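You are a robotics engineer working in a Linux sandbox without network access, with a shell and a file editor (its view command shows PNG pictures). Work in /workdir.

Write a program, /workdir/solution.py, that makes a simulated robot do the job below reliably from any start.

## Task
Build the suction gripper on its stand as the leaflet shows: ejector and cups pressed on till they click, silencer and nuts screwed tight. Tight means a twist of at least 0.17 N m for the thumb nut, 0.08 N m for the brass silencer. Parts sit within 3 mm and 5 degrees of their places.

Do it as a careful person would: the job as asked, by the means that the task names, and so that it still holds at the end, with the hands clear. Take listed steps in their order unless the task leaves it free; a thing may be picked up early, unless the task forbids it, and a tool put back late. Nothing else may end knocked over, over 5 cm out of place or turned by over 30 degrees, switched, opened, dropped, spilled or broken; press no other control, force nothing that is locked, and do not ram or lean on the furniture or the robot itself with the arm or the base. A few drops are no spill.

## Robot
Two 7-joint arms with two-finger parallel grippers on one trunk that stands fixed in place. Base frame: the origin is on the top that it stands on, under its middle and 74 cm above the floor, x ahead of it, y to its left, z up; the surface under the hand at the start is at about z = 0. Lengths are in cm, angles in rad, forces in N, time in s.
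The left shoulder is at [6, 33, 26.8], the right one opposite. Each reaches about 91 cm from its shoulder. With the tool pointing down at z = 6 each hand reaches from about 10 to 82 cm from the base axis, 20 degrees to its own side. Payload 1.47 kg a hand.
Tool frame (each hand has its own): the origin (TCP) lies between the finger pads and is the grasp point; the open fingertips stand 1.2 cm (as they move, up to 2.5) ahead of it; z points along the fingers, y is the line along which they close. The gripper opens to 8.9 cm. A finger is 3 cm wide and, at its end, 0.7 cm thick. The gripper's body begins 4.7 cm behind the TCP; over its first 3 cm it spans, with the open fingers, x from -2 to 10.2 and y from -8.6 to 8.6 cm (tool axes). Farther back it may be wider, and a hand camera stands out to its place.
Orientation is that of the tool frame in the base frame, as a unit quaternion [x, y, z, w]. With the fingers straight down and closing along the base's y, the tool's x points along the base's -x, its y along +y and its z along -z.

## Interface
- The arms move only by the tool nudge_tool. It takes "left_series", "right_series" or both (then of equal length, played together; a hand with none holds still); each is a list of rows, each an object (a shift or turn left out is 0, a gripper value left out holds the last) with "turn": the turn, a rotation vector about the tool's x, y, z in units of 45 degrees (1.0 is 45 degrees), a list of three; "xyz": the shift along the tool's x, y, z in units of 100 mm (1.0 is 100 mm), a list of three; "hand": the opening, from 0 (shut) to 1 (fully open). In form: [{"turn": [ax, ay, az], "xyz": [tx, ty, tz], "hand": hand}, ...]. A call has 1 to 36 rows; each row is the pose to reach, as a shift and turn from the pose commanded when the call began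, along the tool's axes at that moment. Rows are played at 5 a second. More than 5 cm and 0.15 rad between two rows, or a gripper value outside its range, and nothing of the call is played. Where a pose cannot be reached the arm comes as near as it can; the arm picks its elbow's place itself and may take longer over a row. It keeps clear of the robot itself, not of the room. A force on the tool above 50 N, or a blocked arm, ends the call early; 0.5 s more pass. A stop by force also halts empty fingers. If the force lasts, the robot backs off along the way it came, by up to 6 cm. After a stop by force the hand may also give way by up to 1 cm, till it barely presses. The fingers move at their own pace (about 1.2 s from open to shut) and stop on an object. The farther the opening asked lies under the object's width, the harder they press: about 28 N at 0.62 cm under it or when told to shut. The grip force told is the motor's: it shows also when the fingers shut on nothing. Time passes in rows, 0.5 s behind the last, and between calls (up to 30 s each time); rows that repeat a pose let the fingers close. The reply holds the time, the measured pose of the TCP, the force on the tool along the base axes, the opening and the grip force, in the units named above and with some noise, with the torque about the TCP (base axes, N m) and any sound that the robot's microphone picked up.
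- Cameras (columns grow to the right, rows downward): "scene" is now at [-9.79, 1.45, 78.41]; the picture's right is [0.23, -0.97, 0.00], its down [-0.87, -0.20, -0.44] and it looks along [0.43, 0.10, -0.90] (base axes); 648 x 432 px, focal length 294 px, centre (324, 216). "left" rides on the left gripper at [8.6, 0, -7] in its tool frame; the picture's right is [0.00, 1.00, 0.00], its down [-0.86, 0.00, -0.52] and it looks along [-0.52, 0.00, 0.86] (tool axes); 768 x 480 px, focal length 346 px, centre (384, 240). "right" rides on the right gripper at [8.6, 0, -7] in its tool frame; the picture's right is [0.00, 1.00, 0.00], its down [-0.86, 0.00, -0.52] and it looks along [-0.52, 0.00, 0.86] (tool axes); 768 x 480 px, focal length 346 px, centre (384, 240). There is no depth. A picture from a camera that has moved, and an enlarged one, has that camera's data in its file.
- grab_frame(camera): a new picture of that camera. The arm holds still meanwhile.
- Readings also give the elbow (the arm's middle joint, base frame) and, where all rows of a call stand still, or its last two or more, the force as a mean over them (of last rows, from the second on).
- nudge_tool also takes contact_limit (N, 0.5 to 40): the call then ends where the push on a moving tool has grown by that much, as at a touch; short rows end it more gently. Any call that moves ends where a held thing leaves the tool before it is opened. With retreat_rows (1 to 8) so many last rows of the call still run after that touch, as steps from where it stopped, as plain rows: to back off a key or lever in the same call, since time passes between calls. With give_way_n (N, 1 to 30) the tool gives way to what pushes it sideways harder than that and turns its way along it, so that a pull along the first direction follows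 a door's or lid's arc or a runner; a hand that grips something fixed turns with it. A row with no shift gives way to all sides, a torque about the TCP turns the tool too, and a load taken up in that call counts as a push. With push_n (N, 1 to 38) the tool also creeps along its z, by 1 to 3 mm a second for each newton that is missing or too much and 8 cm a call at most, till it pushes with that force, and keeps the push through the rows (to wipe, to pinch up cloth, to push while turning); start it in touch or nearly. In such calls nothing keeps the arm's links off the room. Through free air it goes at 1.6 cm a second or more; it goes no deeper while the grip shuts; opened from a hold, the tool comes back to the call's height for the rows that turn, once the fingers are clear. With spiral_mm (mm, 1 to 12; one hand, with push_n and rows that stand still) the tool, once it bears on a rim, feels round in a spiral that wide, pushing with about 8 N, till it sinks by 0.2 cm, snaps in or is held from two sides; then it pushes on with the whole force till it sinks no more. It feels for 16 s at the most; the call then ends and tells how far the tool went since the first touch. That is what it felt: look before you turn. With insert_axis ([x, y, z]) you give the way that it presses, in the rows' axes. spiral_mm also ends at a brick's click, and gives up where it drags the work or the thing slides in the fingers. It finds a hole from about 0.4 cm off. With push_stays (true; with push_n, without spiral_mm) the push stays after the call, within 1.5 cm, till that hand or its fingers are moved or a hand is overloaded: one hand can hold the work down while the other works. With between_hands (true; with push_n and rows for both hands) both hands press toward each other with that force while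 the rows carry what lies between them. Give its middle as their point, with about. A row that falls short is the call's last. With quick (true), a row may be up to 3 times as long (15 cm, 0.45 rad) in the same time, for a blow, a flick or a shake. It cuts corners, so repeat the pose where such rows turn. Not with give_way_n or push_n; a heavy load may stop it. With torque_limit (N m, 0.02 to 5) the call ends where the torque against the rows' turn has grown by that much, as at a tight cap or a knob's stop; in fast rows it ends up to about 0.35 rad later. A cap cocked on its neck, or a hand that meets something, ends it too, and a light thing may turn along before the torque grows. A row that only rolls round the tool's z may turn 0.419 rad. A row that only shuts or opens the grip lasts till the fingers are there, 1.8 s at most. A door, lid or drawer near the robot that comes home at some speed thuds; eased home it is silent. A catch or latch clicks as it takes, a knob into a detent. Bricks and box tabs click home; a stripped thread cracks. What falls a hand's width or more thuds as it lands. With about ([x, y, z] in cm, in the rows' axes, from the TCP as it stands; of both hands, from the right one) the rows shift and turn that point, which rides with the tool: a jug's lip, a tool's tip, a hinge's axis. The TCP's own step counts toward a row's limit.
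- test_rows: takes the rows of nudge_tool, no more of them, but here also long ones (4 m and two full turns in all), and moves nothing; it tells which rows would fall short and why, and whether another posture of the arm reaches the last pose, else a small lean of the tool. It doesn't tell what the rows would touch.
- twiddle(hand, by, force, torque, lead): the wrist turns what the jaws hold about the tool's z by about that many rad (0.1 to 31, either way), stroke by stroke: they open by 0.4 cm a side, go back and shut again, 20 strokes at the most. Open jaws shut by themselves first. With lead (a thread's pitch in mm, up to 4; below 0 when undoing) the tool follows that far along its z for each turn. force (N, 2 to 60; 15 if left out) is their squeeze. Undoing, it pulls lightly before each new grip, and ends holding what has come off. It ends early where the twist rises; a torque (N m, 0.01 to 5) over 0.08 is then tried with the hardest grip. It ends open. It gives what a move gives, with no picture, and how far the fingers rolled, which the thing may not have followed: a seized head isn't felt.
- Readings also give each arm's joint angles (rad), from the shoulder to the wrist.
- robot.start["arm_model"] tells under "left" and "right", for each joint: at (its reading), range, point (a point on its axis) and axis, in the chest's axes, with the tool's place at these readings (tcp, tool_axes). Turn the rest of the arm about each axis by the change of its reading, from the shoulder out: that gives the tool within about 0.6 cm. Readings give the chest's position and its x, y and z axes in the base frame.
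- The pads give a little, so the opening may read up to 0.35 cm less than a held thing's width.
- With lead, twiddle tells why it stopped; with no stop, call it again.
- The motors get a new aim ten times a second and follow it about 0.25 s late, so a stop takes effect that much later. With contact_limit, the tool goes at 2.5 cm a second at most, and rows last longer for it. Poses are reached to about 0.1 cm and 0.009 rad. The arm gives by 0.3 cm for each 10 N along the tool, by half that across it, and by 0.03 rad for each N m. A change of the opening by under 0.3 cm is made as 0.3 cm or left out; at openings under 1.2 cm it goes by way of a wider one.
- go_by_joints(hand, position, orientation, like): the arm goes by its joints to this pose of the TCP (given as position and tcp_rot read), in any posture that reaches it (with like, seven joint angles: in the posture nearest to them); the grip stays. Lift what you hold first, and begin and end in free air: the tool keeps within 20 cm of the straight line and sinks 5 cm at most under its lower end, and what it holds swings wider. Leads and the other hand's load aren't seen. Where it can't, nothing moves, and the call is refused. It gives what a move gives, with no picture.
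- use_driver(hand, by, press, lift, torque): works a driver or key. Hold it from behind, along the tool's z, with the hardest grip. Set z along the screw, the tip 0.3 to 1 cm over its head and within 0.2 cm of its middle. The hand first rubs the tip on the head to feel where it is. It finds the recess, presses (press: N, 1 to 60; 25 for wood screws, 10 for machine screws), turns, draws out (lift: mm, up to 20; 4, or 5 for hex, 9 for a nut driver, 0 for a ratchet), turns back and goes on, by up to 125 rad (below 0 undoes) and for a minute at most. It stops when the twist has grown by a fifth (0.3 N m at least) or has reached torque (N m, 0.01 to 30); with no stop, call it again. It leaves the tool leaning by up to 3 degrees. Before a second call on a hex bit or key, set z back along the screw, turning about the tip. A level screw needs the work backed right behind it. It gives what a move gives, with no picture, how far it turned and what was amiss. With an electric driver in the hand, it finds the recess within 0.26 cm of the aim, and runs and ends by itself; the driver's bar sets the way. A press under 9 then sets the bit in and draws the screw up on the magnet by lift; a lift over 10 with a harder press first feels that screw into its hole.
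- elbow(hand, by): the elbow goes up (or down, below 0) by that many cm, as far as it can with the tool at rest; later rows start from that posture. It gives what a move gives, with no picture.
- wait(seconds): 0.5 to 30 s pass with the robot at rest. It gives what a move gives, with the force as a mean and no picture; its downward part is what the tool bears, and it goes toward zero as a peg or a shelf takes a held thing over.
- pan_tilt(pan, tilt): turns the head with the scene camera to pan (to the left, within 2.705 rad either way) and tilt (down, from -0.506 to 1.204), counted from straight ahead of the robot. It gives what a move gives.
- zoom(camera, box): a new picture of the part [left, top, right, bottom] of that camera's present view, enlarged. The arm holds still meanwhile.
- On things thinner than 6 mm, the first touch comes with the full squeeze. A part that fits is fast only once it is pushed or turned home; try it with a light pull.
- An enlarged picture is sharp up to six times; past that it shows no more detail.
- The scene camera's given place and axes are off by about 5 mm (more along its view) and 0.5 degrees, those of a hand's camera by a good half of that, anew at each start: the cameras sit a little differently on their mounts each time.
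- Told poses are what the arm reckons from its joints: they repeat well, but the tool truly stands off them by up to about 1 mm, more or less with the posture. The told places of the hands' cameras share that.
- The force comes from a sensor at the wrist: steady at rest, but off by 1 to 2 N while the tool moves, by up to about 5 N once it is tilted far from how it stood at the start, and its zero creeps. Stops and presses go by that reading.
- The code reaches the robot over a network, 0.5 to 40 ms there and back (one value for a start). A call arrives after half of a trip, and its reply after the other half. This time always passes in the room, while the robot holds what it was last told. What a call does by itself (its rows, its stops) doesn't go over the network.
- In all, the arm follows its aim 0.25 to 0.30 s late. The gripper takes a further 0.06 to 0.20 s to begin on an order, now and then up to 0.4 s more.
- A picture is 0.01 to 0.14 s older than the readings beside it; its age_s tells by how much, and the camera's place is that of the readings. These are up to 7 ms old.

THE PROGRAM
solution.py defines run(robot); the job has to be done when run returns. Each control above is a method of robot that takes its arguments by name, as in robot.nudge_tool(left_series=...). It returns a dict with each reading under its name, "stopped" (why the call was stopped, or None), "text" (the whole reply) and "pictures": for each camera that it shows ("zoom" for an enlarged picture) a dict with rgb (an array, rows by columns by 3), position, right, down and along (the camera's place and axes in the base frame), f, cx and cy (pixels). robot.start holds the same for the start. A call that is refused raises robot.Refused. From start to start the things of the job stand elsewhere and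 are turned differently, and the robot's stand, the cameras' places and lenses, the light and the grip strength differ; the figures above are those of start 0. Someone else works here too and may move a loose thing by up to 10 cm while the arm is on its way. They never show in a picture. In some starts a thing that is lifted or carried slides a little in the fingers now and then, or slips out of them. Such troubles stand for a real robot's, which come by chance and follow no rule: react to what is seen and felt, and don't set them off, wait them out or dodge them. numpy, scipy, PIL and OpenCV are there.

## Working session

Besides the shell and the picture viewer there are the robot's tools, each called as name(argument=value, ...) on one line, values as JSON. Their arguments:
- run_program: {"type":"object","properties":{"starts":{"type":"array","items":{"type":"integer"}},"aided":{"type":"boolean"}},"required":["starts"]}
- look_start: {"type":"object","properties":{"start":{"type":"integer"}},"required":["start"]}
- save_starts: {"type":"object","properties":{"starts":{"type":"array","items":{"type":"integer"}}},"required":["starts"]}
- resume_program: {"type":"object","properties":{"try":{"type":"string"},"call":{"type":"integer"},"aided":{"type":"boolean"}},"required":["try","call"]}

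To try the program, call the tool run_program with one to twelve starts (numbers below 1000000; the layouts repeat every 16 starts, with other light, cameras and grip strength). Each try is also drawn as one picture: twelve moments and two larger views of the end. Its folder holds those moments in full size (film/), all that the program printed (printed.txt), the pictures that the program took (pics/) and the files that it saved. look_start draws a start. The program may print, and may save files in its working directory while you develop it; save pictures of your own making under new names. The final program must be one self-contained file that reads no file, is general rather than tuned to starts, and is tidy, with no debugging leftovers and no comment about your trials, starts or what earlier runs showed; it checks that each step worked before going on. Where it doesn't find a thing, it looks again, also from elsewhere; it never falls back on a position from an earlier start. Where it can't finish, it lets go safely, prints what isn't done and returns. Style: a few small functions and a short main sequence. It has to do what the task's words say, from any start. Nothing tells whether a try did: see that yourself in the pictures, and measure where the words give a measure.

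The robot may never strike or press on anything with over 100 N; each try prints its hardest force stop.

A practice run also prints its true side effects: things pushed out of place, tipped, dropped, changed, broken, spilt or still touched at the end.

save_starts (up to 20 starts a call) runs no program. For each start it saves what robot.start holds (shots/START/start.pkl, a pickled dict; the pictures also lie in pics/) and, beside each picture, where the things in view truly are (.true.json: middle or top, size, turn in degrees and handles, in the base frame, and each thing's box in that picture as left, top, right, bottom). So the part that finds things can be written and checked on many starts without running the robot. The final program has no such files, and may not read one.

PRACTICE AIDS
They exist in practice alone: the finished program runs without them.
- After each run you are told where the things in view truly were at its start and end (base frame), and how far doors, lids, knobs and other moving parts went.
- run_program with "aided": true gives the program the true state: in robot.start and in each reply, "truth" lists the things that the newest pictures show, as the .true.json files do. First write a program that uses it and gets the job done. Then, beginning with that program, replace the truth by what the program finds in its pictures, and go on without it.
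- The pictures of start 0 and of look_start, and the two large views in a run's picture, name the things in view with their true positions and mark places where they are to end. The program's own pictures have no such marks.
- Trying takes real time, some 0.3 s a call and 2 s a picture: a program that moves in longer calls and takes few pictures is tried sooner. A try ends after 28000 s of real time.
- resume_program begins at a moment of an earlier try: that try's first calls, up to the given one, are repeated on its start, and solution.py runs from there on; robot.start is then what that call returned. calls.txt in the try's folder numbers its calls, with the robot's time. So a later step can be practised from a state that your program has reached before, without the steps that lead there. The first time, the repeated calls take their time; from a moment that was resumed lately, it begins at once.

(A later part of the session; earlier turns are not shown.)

```bash
cd /workdir/dev; wc -l s[0-9]_*.py; cat s0_*.py s1_*.py s2_*.py
```

```text
   66 s0_head.py
   95 s1_mesh.py
  130 s2_parts.py
  132 s3_view.py
  175 s4_find.py
  107 s5_arm.py
  141 s6_hand.py
  219 s7_plan.py
  287 s8_job.py
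  177 s9_mount.py
 1529 total
"""Builds the suction gripper on its stand, in the leaflet's order.

Every part is found by fitting a model of its shape to the pictures. A part that does not stand
upright is passed from one hand to the other to turn it. Lengths are in cm; poses are 4 x 4 matrices.
"""
from contextlib import suppress
from copy import copy
from dataclasses import dataclass, replace
from itertools import product

import cv2
import numpy as np
from numpy.linalg import inv
from scipy.spatial.distance import cdist
from scipy.spatial.transform import Rotation

X, Y, Z = np.eye(3)
HANDS = ("left", "right")


class Trouble(Exception):
    """A step did not work."""


class Refused(Trouble):
    """The robot would not make a move."""


class Lost(Trouble):
    """A part is no longer where it was thought to be."""


# ---------------------------------------------------------------- poses

def unit(v):
    return v / (np.linalg.norm(v, axis=-1, keepdims=True) + 1e-12)


def pose(at=(0, 0, 0), axes=np.eye(3)):
    T = np.eye(4)
    T[:3, :3], T[:3, 3] = axes, at
    return T


def turn(axis, degrees):
    return pose(axes=Rotation.from_rotvec(np.radians(degrees) * axis).as_matrix())


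def step(v):
    """The pose of a shift v[:3] and a rotation vector v[3:]."""
    return pose(v[:3], cv2.Rodrigues(np.array(v[3:6], float))[0])


def between(A, B):
    """The shift and rotation vector that lead from A to B, in A's axes."""
    D = inv(A) @ B
    return np.r_[D[:3, 3], Rotation.from_matrix(D[:3, :3]).as_rotvec()]


def apply(T, points):
    return np.asarray(points) @ T[:3, :3].T + T[:3, 3]


def degrees_between(a, b):
    return np.degrees(np.arccos(np.clip(unit(a) @ unit(b), -1, 1)))


# ---------------------------------------------------------------- shapes

BLUE, RED, BRASS, DARK, LIGHT, STEEL = range(6)


def disc(x=0.0, y=0.0, sides=24, phase=0.0):
    """An outline is its corners and the ways that they move as it grows."""
    a = (np.arange(sides) + phase) * 2 * np.pi / sides
    return np.tile([x, y], (sides, 1)), np.c_[np.cos(a), np.sin(a)]


def outline(corners):
    corners = np.array(corners, float)
    after = unit(np.roll(corners, -1, 0) - corners) @ [[0, -1], [1, 0]]
    before = np.roll(after, 1, 0)
    return corners, (after + before) / (1 + (after * before).sum(1, keepdims=True))


def rect(half_x, half_y, x=0.0, y=0.0, key=0.0):
    corners = [(half_x, half_y), (-half_x, half_y), (-half_x, -half_y)]
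    corners += [(half_x - key, -half_y), (half_x, key - half_y)] if key else [(half_x, -half_y)]
    return outline(np.array(corners) + (x, y))


class Shape:
    """Triangles and edge points of pieces (outline, profile of (growth, z), colour[, colour on top])."""

    def __init__(self, pieces, spacing):
        triangles, colours, edges = [], [], []
        for (corners, ways), profile, *colour in pieces:
            rings = [np.c_[corners + grow * ways, np.full(len(ways), z)] for grow, z in profile]
            V = np.array([0 * rings[0] + rings[0].mean(0), *rings, 0 * rings[-1] + rings[-1].mean(0)])
            W = np.roll(V, -1, 1)
            N = unit(np.cross(W[1:] - V[:-1], V[1:] - W[:-1]))
            bands = np.concatenate([np.stack([V[:-1], W[:-1], W[1:]], 2), np.stack([V[:-1], W[1:], V[1:]], 2)], 1)
            triangles.append(bands.reshape(-1, 3, 3))
            colours.append(np.repeat([colour[0]] * len(profile) + [colour[-1]], bands.shape[1]))
            edges.append(np.stack([V[1:-1], W[1:-1], N[:-1], N[1:]], 2).reshape(-1, 4, 3))
            edges.append(np.stack([V[1:-2], V[2:-1], np.roll(N, 1, 1)[1:-1], N[1:-1]], 2).reshape(-1, 4, 3))
        triangles, edges = np.concatenate(triangles), np.concatenate(edges)
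        area = np.linalg.norm(np.cross(triangles[:, 1] - triangles[:, 0], triangles[:, 2] - triangles[:, 0]), axis=1)
        self.triangles, self.colours = triangles[area > 1e-6], np.concatenate(colours)[area > 1e-6]
        self.corners = np.unique(self.triangles.reshape(-1, 3), axis=0)
        self.middle = (self.corners.min(0) + self.corners.max(0)) / 2
        self.radius = np.linalg.norm(self.corners - self.middle, axis=1).max()
        self.mark_edges(edges, spacing)
        self.cloud = self.cover(max(0.3, 1.5 * spacing))

    def mark_edges(self, edges, spacing):
        way = edges[:, 1] - edges[:, 0]
        length = np.linalg.norm(way, axis=1)
        counts = np.maximum(1, np.round(length / spacing)).astype(int)
        i = np.repeat(np.arange(len(edges)), counts)
        along = np.concatenate([(np.arange(n) + 0.5) / n for n in counts])
        self.points, self.tangents = edges[i, 0] + along[:, None] * way[i], unit(way)[i]
        self.lengths, self.normals = (length / counts)[i], edges[i, 2:]
        self.sharp = (self.normals[:, 0] * self.normals[:, 1]).sum(1) < 0.85

    def cover(self, spacing):
        """Points all over the surface, about that far apart."""
        points = [self.corners, self.points]
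        for a, b, c in self.triangles:
            n = int(max(np.linalg.norm(b - a), np.linalg.norm(c - a)) / spacing * 1.5) + 2
            u, v = np.mgrid[:n, :n].reshape(2, -1, 1) / (n - 1)
            points.append((a + u * (b - a) + v * (c - a))[(u + v)[:, 0] <= 1])
        points = np.concatenate(points)
        return points[np.unique(np.floor(points / spacing), axis=0, return_index=True)[1]]

    def cast(self, T, rays):
        """Depth and colour where the camera's rays first meet the shape at T (camera frame); -1 for none."""
        depth, colour = np.full(len(rays), np.inf), np.full(len(rays), -1)
        middle = apply(T, self.middle)
        near = np.nonzero(middle @ middle - (unit(rays) @ middle) ** 2 < self.radius ** 2)[0]
        if len(near):
            a, b, c = apply(T, self.triangles).transpose(1, 0, 2)
            normal = np.cross(b - a, c - a)
            offset = (normal * a).sum(1)
            front = np.nonzero(offset < 0)[0]
            sides = [np.cross(p[front], q[front]).T for p, q in ((a, b), (b, c), (c, a))]
            for some in np.array_split(near, len(near) // 1000 + 1):
                ray, face = np.nonzero(np.all([rays[some] @ side <= 0 for side in sides], axis=0))
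                ray, face = some[ray], front[face]
                depths = offset[face] / (rays[ray] * normal[face]).sum(1)
                order = np.argsort(-depths)
                depth[ray[order]], colour[ray[order]] = depths[order], self.colours[face[order]]
        return depth, colour

    def edges_seen(self, T):
        """Indices of the outline and crease points that the camera sees."""
        facing = ((self.points - inv(T)[:3, 3])[:, None] * self.normals).sum(2) < 0
        i = np.nonzero(np.where(self.sharp, facing.any(1), facing[:, 0] != facing[:, 1]))[0]
        p = apply(T, self.points[i])
        return i[self.cast(T, p / p[:, 2:])[0] > p[:, 2] - 0.04]


# ---------------------------------------------------------------- the kit (z up as built, z = 0 at the foot)

@dataclass(eq=False)
class Kind:
    name: str
    shape: Shape
    cue: int                # the colour by which it is first noticed
    rests: list             # the ways it can lie: (turn, the turn about z after which it looks the same)
    sure: float = 3         # the least score of a find that is believed
    cue_z: float = 1        # how high that colour shows
    floors: tuple = ()      # faces that parts may lie on: (half length, half width, height)
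    count: int = 1
    turns: tuple = (0,)     # the turns about its own z that leave it the same
    top_grips: tuple = ()   # grips from above: (point between the pads, closing axes, width)
    low_grips: tuple = ()   # grips that leave room for a grip from above
    odd_grips: tuple = ()   # further grips that will do to carry it to a free place
    entry: float = 0        # how far it goes into or over its seat
    proud: float = 0        # how far it may stand above its place once it has entered
    give: float = 0         # how far it may squash in a grip
    twist: float = 0        # the torque that it is screwed tight with
    push: float = 0         # the force that it is pressed home with


@dataclass(eq=False)
class Thing:
    kind: Kind
    T: np.ndarray
    loose: bool = True

    @property
    def middle(self):
        return apply(self.T, self.kind.shape.middle)

    @property
    def cloud(self):
        return apply(self.T, self.kind.shape.cloud)


PLATE_Z, STUD_Y, BAR_Z, BARB_X, COLLAR_Z, PORT_X, PORT_Z = 6.2, 6.4, 1.39, 5.0, 4.4, 1.3, 2.7
FLAT, ANY_TURN = np.eye(4), tuple(range(0, 360, 15))
ACROSS = [turn(Z, a)[:3, 1] for a in range(0, 180, 15)]

STAND = Kind("stand", Shape([
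    (rect(5.5, 6.5), [(-0.3, 0), (0, 0.3), (0, 0.7), (-0.3, 1)], BLUE),
    (disc(), [(2.3, 1), (2.3, 4.2)], BLUE),
    (disc(), [(3.15, 4.2), (3.15, 5)], STEEL),
    (rect(3.2, 8.5), [(-0.2, 5), (0, 5.2), (0, 6), (-0.2, PLATE_Z)], STEEL),
    (rect(2.235, 0.935, key=0.52), [(0.24, PLATE_Z), (0.24, 6.8), (0, 6.8), (0, 6.201)], DARK, STEEL),
    *[(disc(s * 1.1), [(0.28, 6.202), (0.28, 6.204)], DARK) for s in (1, -1)],
    *[(disc(0, s * STUD_Y), [(0.3, PLATE_Z), (0.3, 8.6), (0.2, 8.7)], STEEL) for s in (1, -1)],
    *[(disc(s * 4.3, t * 5.3, 12), [(0.48, 1), (0.45, 1.15)], STEEL) for s, t in product((1, -1), repeat=2)],
], 0.3), BLUE, [(FLAT, 360)], sure=1.5, cue_z=0.5, floors=[(5.5, 6.5, 1), (3.2, 8.5, PLATE_Z)])

HOLDER = Kind("holder", Shape([
    (rect(8.5, 8), [(0, 0), (0, 0.65), (-0.15, 0.8)], DARK),
    (disc(5.7, 2, 8, 0.5), [(0.78, 0.8), (0.78, 1.4), (0.55, 1.4), (0.55, 0.81)], DARK),
    (rect(2.28, 1, -2.75, -5.5, 0.55), [(0.2, 0.8), (0.2, 1.15), (0, 1.15), (0, 0.81)], DARK),
    *[(disc(x, y, 8), [(0.22, 0.8), (0.22, 1.25)], LIGHT) for x, y in product((-5.5, 0), (0, 5))],
], 0.4), DARK, [(FLAT, 360)], sure=1.5, floors=[(8.5, 8, 0.8)])

LEAFLET = Kind("leaflet", Shape([(outline([(-9, 0), (9, 0), (4.5, 26.5)]), [(0, -21), (0, 21)], STEEL)], 0.8),
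               LIGHT, [(turn(X, 90), 360)], sure=0.6, cue_z=13)

EJECTOR = Kind("ejector", Shape([
    (rect(2.2, 0.9, key=0.5), [(-0.08, 0), (0, 0.08), (0, 0.65)], DARK),
    (rect(2.6, 1.1), [(-0.1, 0.65), (0, 0.75), (0, 1.95), (-0.1, 2.05)], LIGHT),
    (disc(PORT_X, 0, 8, 0.5), [(0.86, 2.05), (0.86, PORT_Z), (0.64, PORT_Z), (0.52, 2.56), (0.52, 2.06)], STEEL, DARK),
    (rect(0.7, 0.82, -1.5), [(0, 2.05), (0, 2.07)], DARK),
], 0.12), DARK, [(turn(axis, a), 360) for axis, a in ((X, 90), (X, -90), (X, 0), (Y, 90), (Y, -90), (Y, -168))], sure=3.5,
    top_grips=[((x, 0, 1.55), [Y], 2.2) for x in (0, 0.9, -0.9)],
    low_grips=[((0, 0, 1.35), [X], 5.2), *[((x, 0, 1.35), [Y], 2.2) for x in (2, -2)]],
    odd_grips=[((-0.5, 0, 1.03), [Z], 2.7)], entry=0.6, proud=0.35, push=32)

SILENCER = Kind("silencer", Shape([
    (disc(), [(0.34, 0), (0.44, 0.1), (0.44, 0.6)], BRASS),
    (disc(sides=6), [(0.825, 0.6), (0.925, 0.7), (0.925, 1), (0.825, 1.1)], BRASS),
    (disc(), [(0.8, 1.1), (0.8, 2.6), (0.68, 2.8)], BRASS),
], 0.1), BRASS, [(turn(X, 90), 360), (turn(X, 180), 60), (FLAT, 60)], sure=2.5, turns=ANY_TURN,
    top_grips=[((0, 0, 2.3), ACROSS, 1.6)],
    low_grips=[((0, 0, 0.95), ACROSS, 1.85)],
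    odd_grips=[((0, 0, 1.4), [Z], 2.8)], entry=0.6, proud=0.46, twist=0.12)

ARM = Kind("cup arm", Shape([
    (rect(6.1, 0.79), [(0, 0), (0, BAR_Z)], RED),
    (disc(), [(0.365, BAR_Z), (0.365, BAR_Z + 0.002)], DARK),
    *[piece for s in (1, -1) for piece in (
        (disc(s * BARB_X, sides=6), [(0.67, BAR_Z), (0.67, 1.77)], STEEL),
        (disc(s * BARB_X, sides=12), [(0.3, 1.77), (0.3, 4.15)], STEEL),
        (disc(s * BARB_X, sides=16), [(0.55, 4.15), (0.64, 4.23), (0.64, 4.32), (0.55, COLLAR_Z), (0.29, COLLAR_Z),
                                      (0.29, 4.92), (0.18, 5.1)], BRASS))],
], 0.2), RED, [(FLAT, 180), (turn(X, 92), 360), (turn(X, 35), 360)], sure=2, count=2, turns=(0, 180),
    top_grips=[((x, 0, 1), [Y], 1.6) for x in (0, 1.5, -1.5, 3, -3, 4.5, -4.5)],
    low_grips=[((x, 0, 0.7), [Z], 1.4) for x in (2.6, -2.6)],
    odd_grips=[((x, 0, 2.4), [X, Y], 0.7) for x in (BARB_X, -BARB_X)], entry=2.5, proud=0.2)

NUT = Kind("thumb nut", Shape([
    (disc(), [(0.33, 0.4), (0.33, 0), (0.69, 0), (0.69, 0.5), (1.205, 0.5), (1.205, 1.5), (0.33, 1.5), (0.33, 1)], DARK),
], 0.1), DARK, [(FLAT, 1), (turn(X, 180), 1), (turn(X, 90), 360)], sure=4, count=2, turns=ANY_TURN,
    top_grips=[((0, 0, 1.15), ACROSS, 2.4)],
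    low_grips=[((0, 0, 0.05), ACROSS, 1.4)],
    odd_grips=[((0, 0, 0.75), [Z], 1.5)], entry=1.1, proud=0.8, twist=0.25)

CUP = Kind("suction cup", Shape([
    (disc(), [(0.3, 0.33), (0.43, 0), (0.69, 0), (0.69, 0.88), (1.055, 1.05), (0.78, 1.33), (1.055, 1.55), (0.78, 1.8),
              (1.11, 2.2), (0.19, 1.95), (0.19, 1.6)], BLUE, DARK),
], 0.1), BLUE, [(FLAT, 1), (turn(X, 180), 1), (turn(X, 88), 360), (turn(X, 70), 360)], sure=2.2, count=4, turns=ANY_TURN,
    top_grips=[((0, 0, 1.7), ACROSS, 2.2)],
    low_grips=[((0, 0, 0.4), ACROSS, 1.4)],
    odd_grips=[((0, 0, 1.1), [Z], 2.2)], entry=0.7, proud=0.5, give=0.8, push=25)

PARTS = (ARM, CUP, SILENCER, NUT, EJECTOR)      # the easiest to see first


@dataclass(eq=False)
class Seat:
    """Where a part belongs, in the stand's frame; the guide is the seat of the part that it goes on."""
    kind: Kind
    T: np.ndarray
    guide: "Seat" = None
    part: Thing = None


def leaflet_steps():
    ejector = Seat(EJECTOR, pose(PLATE_Z * Z))
    silencer = Seat(SILENCER, ejector.T @ pose((PORT_X, 0, PORT_Z - SILENCER.entry)), ejector)
    arms = [Seat(ARM, pose((0, side * STUD_Y, PLATE_Z))) for side in (1, -1)]
    nuts = [Seat(NUT, arm.T @ pose(BAR_Z * Z)) for arm in arms]
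    cups = [Seat(CUP, arm.T @ pose((end * BARB_X, 0, COLLAR_Z)), arm) for arm in arms for end in (1, -1)]
    return [ejector, silencer, *arms, *nuts, *cups]
```

```bash
cd /workdir/dev; cat s3_*.py s4_*.py
```

```text
# ---------------------------------------------------------------- seeing

class View:
    """A picture, with its camera's pose as told and the shapes known to stand in the way."""

    def __init__(self, picture, white, mount=np.eye(4)):
        self.rgb = picture["rgb"].astype(np.float32) / np.float32(white)
        self.f, self.centre = picture["f"], np.array([picture["cx"], picture["cy"]]) - 0.5
        axes = np.c_[picture["right"], picture["down"], picture["along"]]
        self.told = pose(picture["position"], Rotation.from_matrix(axes).as_matrix())
        self.mount = mount
        self.screens, self.blurs = [], {}
        self.news = np.ones((*self.rgb.shape[:2], 6), np.uint8)      # 0 where a known thing has that colour

    def outside(self, triangles):
        """A mask that is 0 on and round the triangles (camera frame)."""
        mask = np.ones(self.rgb.shape[:2], np.uint8)
        for triangle in self.pixels(triangles[(triangles[..., 2] > 0.5).all(1)]).astype(np.int32):
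            cv2.fillConvexPoly(mask, triangle, 0)
        return cv2.erode(mask, np.ones((7, 7)))

    def dark_spots(self, area, cm):
        """A mask of the spots, 0.5 to 3.5 cm wide at cm pixels to the cm, that are darker than the area."""
        blue = self.blurred(1)[..., 2]
        round_about = cv2.morphologyEx(blue, cv2.MORPH_CLOSE, np.ones((int(3.5 * cm) + 1,) * 2))
        darker = blue < np.minimum(np.median(blue[area]), round_about) - 0.09
        return cv2.morphologyEx(np.uint8(darker), cv2.MORPH_OPEN, np.ones((int(0.5 * cm) + 1,) * 2))

    def expect(self, shape, T):
        """Notes a known shape: what it hides, and where its colours show."""
        self.screens.append((shape, T))
        triangles = apply(inv(self.camera) @ T, shape.triangles)
        for colour in set(shape.colours):
            mask = self.outside(triangles[shape.colours == colour])
            if shape is HOLDER.shape and colour == DARK and not mask.all():     # a black part on its plate stays news
                rims = np.ptp(shape.triangles[..., 2], axis=1) > 0.2
                mask |= self.dark_spots(mask == 0, self.f / triangles[..., 2].max()) & self.outside(triangles[rims])
            self.news[..., min(colour, LIGHT)] *= mask

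    @property
    def camera(self):
        return self.told @ self.mount

    @property
    def bare(self):
        view = copy(self)
        view.screens = []
        return view

    def pixels(self, points):
        return self.f * points[..., :2] / points[..., 2:] + self.centre

    def rays(self, pixels):
        return np.c_[(pixels - self.centre) / self.f, np.ones(len(pixels))]

    def shows(self, points):
        """Which points of the camera's frame are in the picture and not behind a screen."""
        uv = self.pixels(points)
        ok = (points[:, 2] > 1) & (uv > 3).all(1) & (uv < np.array(self.rgb.shape[1::-1]) - 4).all(1)
        for shape, T in self.screens:
            ok &= shape.cast(inv(self.camera) @ T, points / points[:, 2:])[0] > points[:, 2]
        return ok

    def blurred(self, sigma):
        sigma = 2 ** (round(2 * np.log2(max(sigma, 1))) / 2)
        if sigma not in self.blurs:
            self.blurs = dict([*self.blurs.items()][-1:])
            self.blurs[sigma] = cv2.GaussianBlur(cv2.log(self.rgb + 0.2), (0, 0), sigma)
        return self.blurs[sigma]

    def edges(self, shape, T):
        """Index, pixel, picture normal and length (cm across the view) of the shape's visible edge points."""
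        i = shape.edges_seen(T)
        i = i[self.shows(apply(T, shape.points[i]))]
        p = apply(T, shape.points[i])
        uv = self.pixels(p)
        way = (self.pixels(p + 0.01 * shape.tangents[i] @ T[:3, :3].T) - uv) * 100 * p[:, 2:] / self.f
        return i, uv, unit(way) @ [[0, 1], [-1, 0]], shape.lengths[i] * np.linalg.norm(way, axis=1)

    def match(self, shape, T, reach):
        """For each visible edge point, the best edge of the picture within reach (cm) and its weight."""
        i, uv, normal, length = self.edges(shape, T)
        if len(i) == 0:
            return i, uv, normal, length, length
        reach = max(3.0, reach * self.f / apply(T, shape.middle)[2])
        sigma, across = max(1.0, reach / 8), np.linspace(-reach, reach, 25)
        spots = uv[:, None] + across[:, None] * normal[:, None]

        def read(shift):
            q = (spots + sigma * shift[:, None]).astype(np.float32)
            return cv2.remap(self.blurred(sigma), q[..., 0], q[..., 1], cv2.INTER_LINEAR, None, cv2.BORDER_REPLICATE)

        side = normal @ [[0, 1], [-1, 0]]
        a, b, c, d = (read(s * normal + 1.5 * t * side) for s, t in product((1, -1), repeat=2))
        rise = np.linalg.norm(a + b - c - d, axis=2) - np.linalg.norm(a - b + c - d, axis=2)
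        peak = (rise[:, 1:-1] >= rise[:, :-2]) & (rise[:, 1:-1] > rise[:, 2:])
        strength = np.maximum(rise[:, 1:-1] - 0.03, 0) * peak
        strength = strength / (strength + 0.12)
        k = (strength * np.exp(-1.5 * (across[1:-1] / reach) ** 2)).argmax(1)
        row = np.arange(len(i))
        lo, mid, hi = (rise[row, k + j] for j in range(3))
        found = across[k + 1] + np.clip((hi - lo) / (4 * mid - 2 * lo - 2 * hi + 1e-9), -1, 1) * reach / 12
        return i, uv + found[:, None] * normal, normal, length, strength[row, k]


def adjust(shape, views, place, spread, reaches):
    """Finds the numbers x for which the shape's edges meet those of the pictures.

    place(x) gives the shape's pose in each view's camera frame, spread how far each number may be from 0.
    Returns x, the share of the edges that were met, and their length beyond what chance would meet."""
    x = np.zeros(len(spread))
    for reach in reaches:
        matches = [view.match(shape, T, reach) for view, T in zip(views, place(x))]
        length, strength = (np.concatenate([m[k] for m in matches]) for k in (3, 4))

        def misses(x):
            points = [apply(T, shape.points[m[0]]) for T, m in zip(place(x), matches)]
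            return np.concatenate([((v.pixels(p) - m[1]) * m[2]).sum(1) * p[:, 2] / v.f
                                   for v, p, m in zip(views, points, matches)])

        miss = misses(x)
        J = np.array([(misses(x + d) - miss) / 1e-4 for d in 1e-4 * np.eye(len(x))]).T
        change = 0 * x
        for width in reach * np.array([1, 0.5, 0.3, 0.25]):
            near = 1 / (1 + ((miss + J @ change) / width) ** 2)
            weighted = J.T * length * strength * near ** 2 / width ** 2
            change = -np.linalg.solve(weighted @ J + np.diag(np.power(spread, -2.0)), weighted @ miss + x / spread / spread)
        x = x + change
    met = (length * strength * near).sum()
    return x, met / (length.sum() + 1e-9), met - 0.2 * length.sum()



def ramp(values, none, full):
    return np.clip((values - none) / (full - none), 0, 1)


def colour_shares(rgb):
    """How well each pixel goes with BLUE, RED, BRASS, DARK, LIGHT and STEEL, from 0 to 1."""
    r, g, b = np.moveaxis(rgb, -1, 0) / (rgb.sum(-1) + 0.3)
    blue, red = ramp(b - r, 0.08, 0.18), ramp(r - g, 0.14, 0.24)
    brass = ramp(g - b, 0.03, 0.09) * (1 - red)
    grey, level = 1 - np.maximum.reduce([blue, red, brass]), rgb.mean(-1)
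    return np.stack([blue, red, brass, grey * ramp(level, 0.7, 0.5), grey * ramp(level, 0.45, 0.65), grey / 2], -1)


def colour_votes(rgb, news):
    """How much each pixel speaks for or against each colour; a colour that known things have there is no news."""
    return np.minimum(2 * colour_shares(rgb) - 1, news) * (2, 3, 2, 2, 1, 0.5)


def ground_height(ground, points):
    """The height of the table, holder or stand under each point."""
    height = np.zeros(points.shape[:-1])
    for thing in ground:
        local = apply(inv(thing.T), points)
        for half_x, half_y, z in thing.kind.floors:
            over = (np.abs(local[..., :2]) < (half_x - 0.25, half_y - 0.25)).all(-1) & (local[..., 2] > z - 1.3)
            height[over] = np.maximum(height[over], z)
    return height


def settle(shape, T, eye, ground):
    """Shifts the pose along the line of sight till the shape rests on what is under it."""
    slide = np.linspace(-2.5, 2.5, 251)[:, None] * unit(apply(T, shape.middle) - eye)
    corners = apply(T, shape.corners)
    points = slide[:, None] + corners[corners[:, 2] < corners[:, 2].min() + 1.2]
    air = (points[..., 2] - ground_height(ground, points)).min(1)
    return pose(slide[np.argmin(20 * np.abs(air) + np.linalg.norm(slide, axis=1))]) @ T


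def refine(shape, T, views, spread, reaches, axes=np.eye(3), nudges=(), costs=0):
    """Fits a pose by shifts and turns about the axes, starting from T and from each nudge off it.

    Gives the pose, the share of its edges that were met and its score; shifts and turns may have costs."""
    frame, fits = pose(apply(T, shape.middle), axes), []
    for nudge in (np.zeros(6), *nudges):
        def moved(x):
            return frame @ step(nudge + x) @ inv(frame) @ T

        x, share, surplus = adjust(shape, views, lambda x: [inv(v.camera) @ moved(x) for v in views], np.array(spread), reaches)
        score = surplus / shape.radius + sum(colour_score(v, shape, moved(x)) for v in views)
        fits.append((score - np.sum(costs * np.abs(nudge + x)), moved(x), share, score))
    return max(fits, key=lambda fit: fit[0])[1:]


def colour_samples(view, shape, T):
    """Pixels spread over the shape at T (camera frame), its colours there and the area of each, in radii squared."""
    middle = apply(T, shape.middle)
    spots = middle + np.c_[np.mgrid[-10:11, -10:11].reshape(2, -1).T, np.zeros(441)] * shape.radius / 8
    rays = spots / spots[:, 2:]
    depth, colour = shape.cast(T, rays)
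    i = np.nonzero(colour >= 0)[0]
    i = i[view.shows(rays[i] * depth[i, None])]
    return view.pixels(rays[i]), colour[i], 1 / 64


def within(points, zone):
    return ((points > zone[0]) & (points < zone[1])).all(1)


def cue_spots(kind, view, ground, zone):
    """Places in the zone (low corner, high corner) that show the kind's colour, the clearest first, with the floor's height."""
    pixels = view.f * kind.shape.radius * view.camera[2, 2] / -view.camera[2, 3]
    stride = int(np.clip(pixels / 6, 1, 12))
    v, u = np.mgrid[:view.rgb.shape[0]:stride, :view.rgb.shape[1]:stride]
    rgb, news = (cv2.resize(np.float32(image), u.shape[::-1], interpolation=cv2.INTER_AREA)
                 for image in (view.rgb, view.news[..., kind.cue]))

    def spread(values, radii):
        return cv2.GaussianBlur(np.ascontiguousarray(values), (0, 0), np.clip(radii * pixels / stride, 0.3, 30))

    cue = colour_shares(rgb)[..., kind.cue] * (0.2 + 0.8 * news)
    if kind is EJECTOR:
        level = rgb.mean(2)
        cue = cue + ramp(level / cv2.morphologyEx(level, cv2.MORPH_OPEN, np.ones((int(abs(pixels) / stride) + 2,) * 2)), 1.2, 2)
    clear = np.where(spread(cue, 0.3) > 0.06, 1 + spread(cue, 0.3) - spread(cue, 1), 0)
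    order = np.argsort(-clear, axis=None)[:(clear > 0).sum()]
    rays = view.rays(np.c_[u.flat[order], v.flat[order]] + stride / 2) @ view.camera[:3, :3].T
    eye, spots = view.camera[:3, 3], []
    for level in sorted({0, *(floor[2] for thing in ground for floor in thing.kind.floors)}):
        points = eye + rays * (level + kind.cue_z - eye[2]) / np.minimum(rays[:, 2:], -0.1)
        ok = (ground_height(ground, points) == level) & within(points, zone)
        ok[ok] = view.shows(apply(inv(view.camera), points[ok]))
        spots += [(rank, points[rank], level) for rank in np.nonzero(ok)[0]]
    return [spot[1:] for spot in sorted(spots, key=lambda spot: spot[0])]


def patch_round(view, middle, scale):
    """Maps of the edges in eight directions and of the colours, 101 pixels wide, round a pixel of the picture."""
    def cut(image):
        return cv2.warpAffine(image, np.c_[scale * np.eye(2), 50 - scale * middle], (101, 101), borderMode=cv2.BORDER_REPLICATE)

    rgb = cut(cv2.GaussianBlur(view.rgb, (0, 0), max(0.3, 0.5 / scale)))
    down, right = np.gradient(cv2.GaussianBlur(np.log(rgb + 0.2), (0, 0), 0.8), axis=(0, 1))
    rise = np.stack([np.linalg.norm(np.cos(a) * right + np.sin(a) * down, axis=2) for a in np.arange(8) * np.pi / 8], 2)
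    rise = np.maximum(rise - np.roll(rise, 4, 2) - 0.008, 0)
    return np.dstack([rise / (rise + 0.04) - 0.3, colour_votes(rgb, cut(view.news))]).astype(np.float32)


def guesses(kind, view, spot, level):
    """The poses near the spot that suit the picture best, out of all the ways that the kind can lie."""
    shape, eye, to_camera = kind.shape, view.camera[:3, 3], inv(view.camera)
    seen = apply(to_camera, spot)
    middle, scale = view.pixels(seen), 20 * seen[2] / (shape.radius * view.f)
    windows = np.lib.stride_tricks.sliding_window_view(patch_round(view, middle, scale), (41, 41), axis=(0, 1))
    found = []
    for rest, period in kind.rests:
        height = level + (apply(rest, shape.middle) - apply(rest, shape.corners))[:, 2].max()

        def lying(ray, yaw):
            return pose(eye + ray * (height - eye[2]) / ray[2]) @ turn(Z, yaw) @ rest @ pose(-shape.middle)

        rated = []
        for yaw in range(0, period, 12 if shape.radius < 4 else 4):
            T = to_camera @ lying(spot - eye, yaw)
            _, edge, normal, length = view.bare.edges(shape, T)
            face, colour, area = colour_samples(view.bare, shape, T)
            u, v = np.clip(np.rint((np.r_[edge, face] - middle) * scale + 30), 0, 60).astype(int).T
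            channel = np.r_[np.rint(np.arctan2(normal[:, 1], normal[:, 0]) * 8 / np.pi).astype(int) % 8, 8 + colour]
            score = np.tensordot(np.r_[length / shape.radius, np.full(len(face), area)], windows[v, u, channel], 1)
            shift = np.array(np.unravel_index(score.argmax(), score.shape))[::-1] - 20
            rated.append((score.max(), yaw, lying(view.camera[:3, :3] @ view.rays((middle + shift / scale)[None])[0], yaw)))
        peaks = [r for k, r in enumerate(rated) if r[0] >= max(rated[k - 1][0], rated[(k + 1) % len(rated)][0])]
        found += sorted(peaks, key=lambda r: -r[0])[:3]
    return [(score, T) for score, _, T in sorted(found, key=lambda r: -r[0])[:4]]


def rate(kind, T, view, ground):
    """Fits a guess to the picture; gives a score and the pose."""
    shape, eye = kind.shape, view.camera[:3, 3]
    fine = max(0.12, 2.5 * np.linalg.norm(apply(T, shape.middle) - eye) / view.f)
    lean = 0.03 if kind in PARTS else 0.002
    T = refine(shape, T, [view], (1, 1, 0.02, lean, lean, 0.2), np.geomspace(max(fine, 0.12 * shape.radius + 0.1), fine, 5))[0]
    T, _, score = refine(shape, settle(shape, T, eye, ground), [view], (1, 1, 0.01, lean, lean, 0.2), [fine])
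    return score, T


def colour_score(view, shape, T):
    uv, colour, area = colour_samples(view, shape, inv(view.camera) @ T)
    u, v = np.rint(uv).astype(int).T
    return area * colour_votes(view.rgb[v, u], view.news[v, u])[np.arange(len(u)), colour].sum()


def overlap(view, thing, other):
    """The share of the thing that the picture would show at the other's place and about its depth."""
    points = apply(inv(view.camera), thing.cloud)
    depth = other.kind.shape.cast(inv(view.camera) @ other.T, points / points[:, 2:])[0]
    return np.mean(np.abs(depth - points[:, 2]) < max(3, other.kind.shape.radius))


def find(kind, views, ground, zone, tries, known=()):
    """Things of that kind in the pictures, other than the known ones, as (score, thing), the best first."""
    found, spacing = [], min(kind.shape.radius, 10)
    for view in views:
        tried = []
        for spot, level in cue_spots(kind, view, ground, zone):
            if len(tried) < tries and all(np.linalg.norm(spot - other) > spacing for other in tried):
                tried.append(spot)
                found += [(*rate(kind, T, view, ground), view) for score, T in guesses(kind, view, spot, level) if score > 0.5 * kind.sure]
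    best = []
    for score, T, view in sorted(found, key=lambda entry: -entry[0]):
        thing = Thing(kind, T, kind not in (STAND, LEAFLET))
        if all(overlap(view, thing, other) < 0.35 for other in (*known, *(other for _, other in best))):
            best.append((score, thing))
    return best
```

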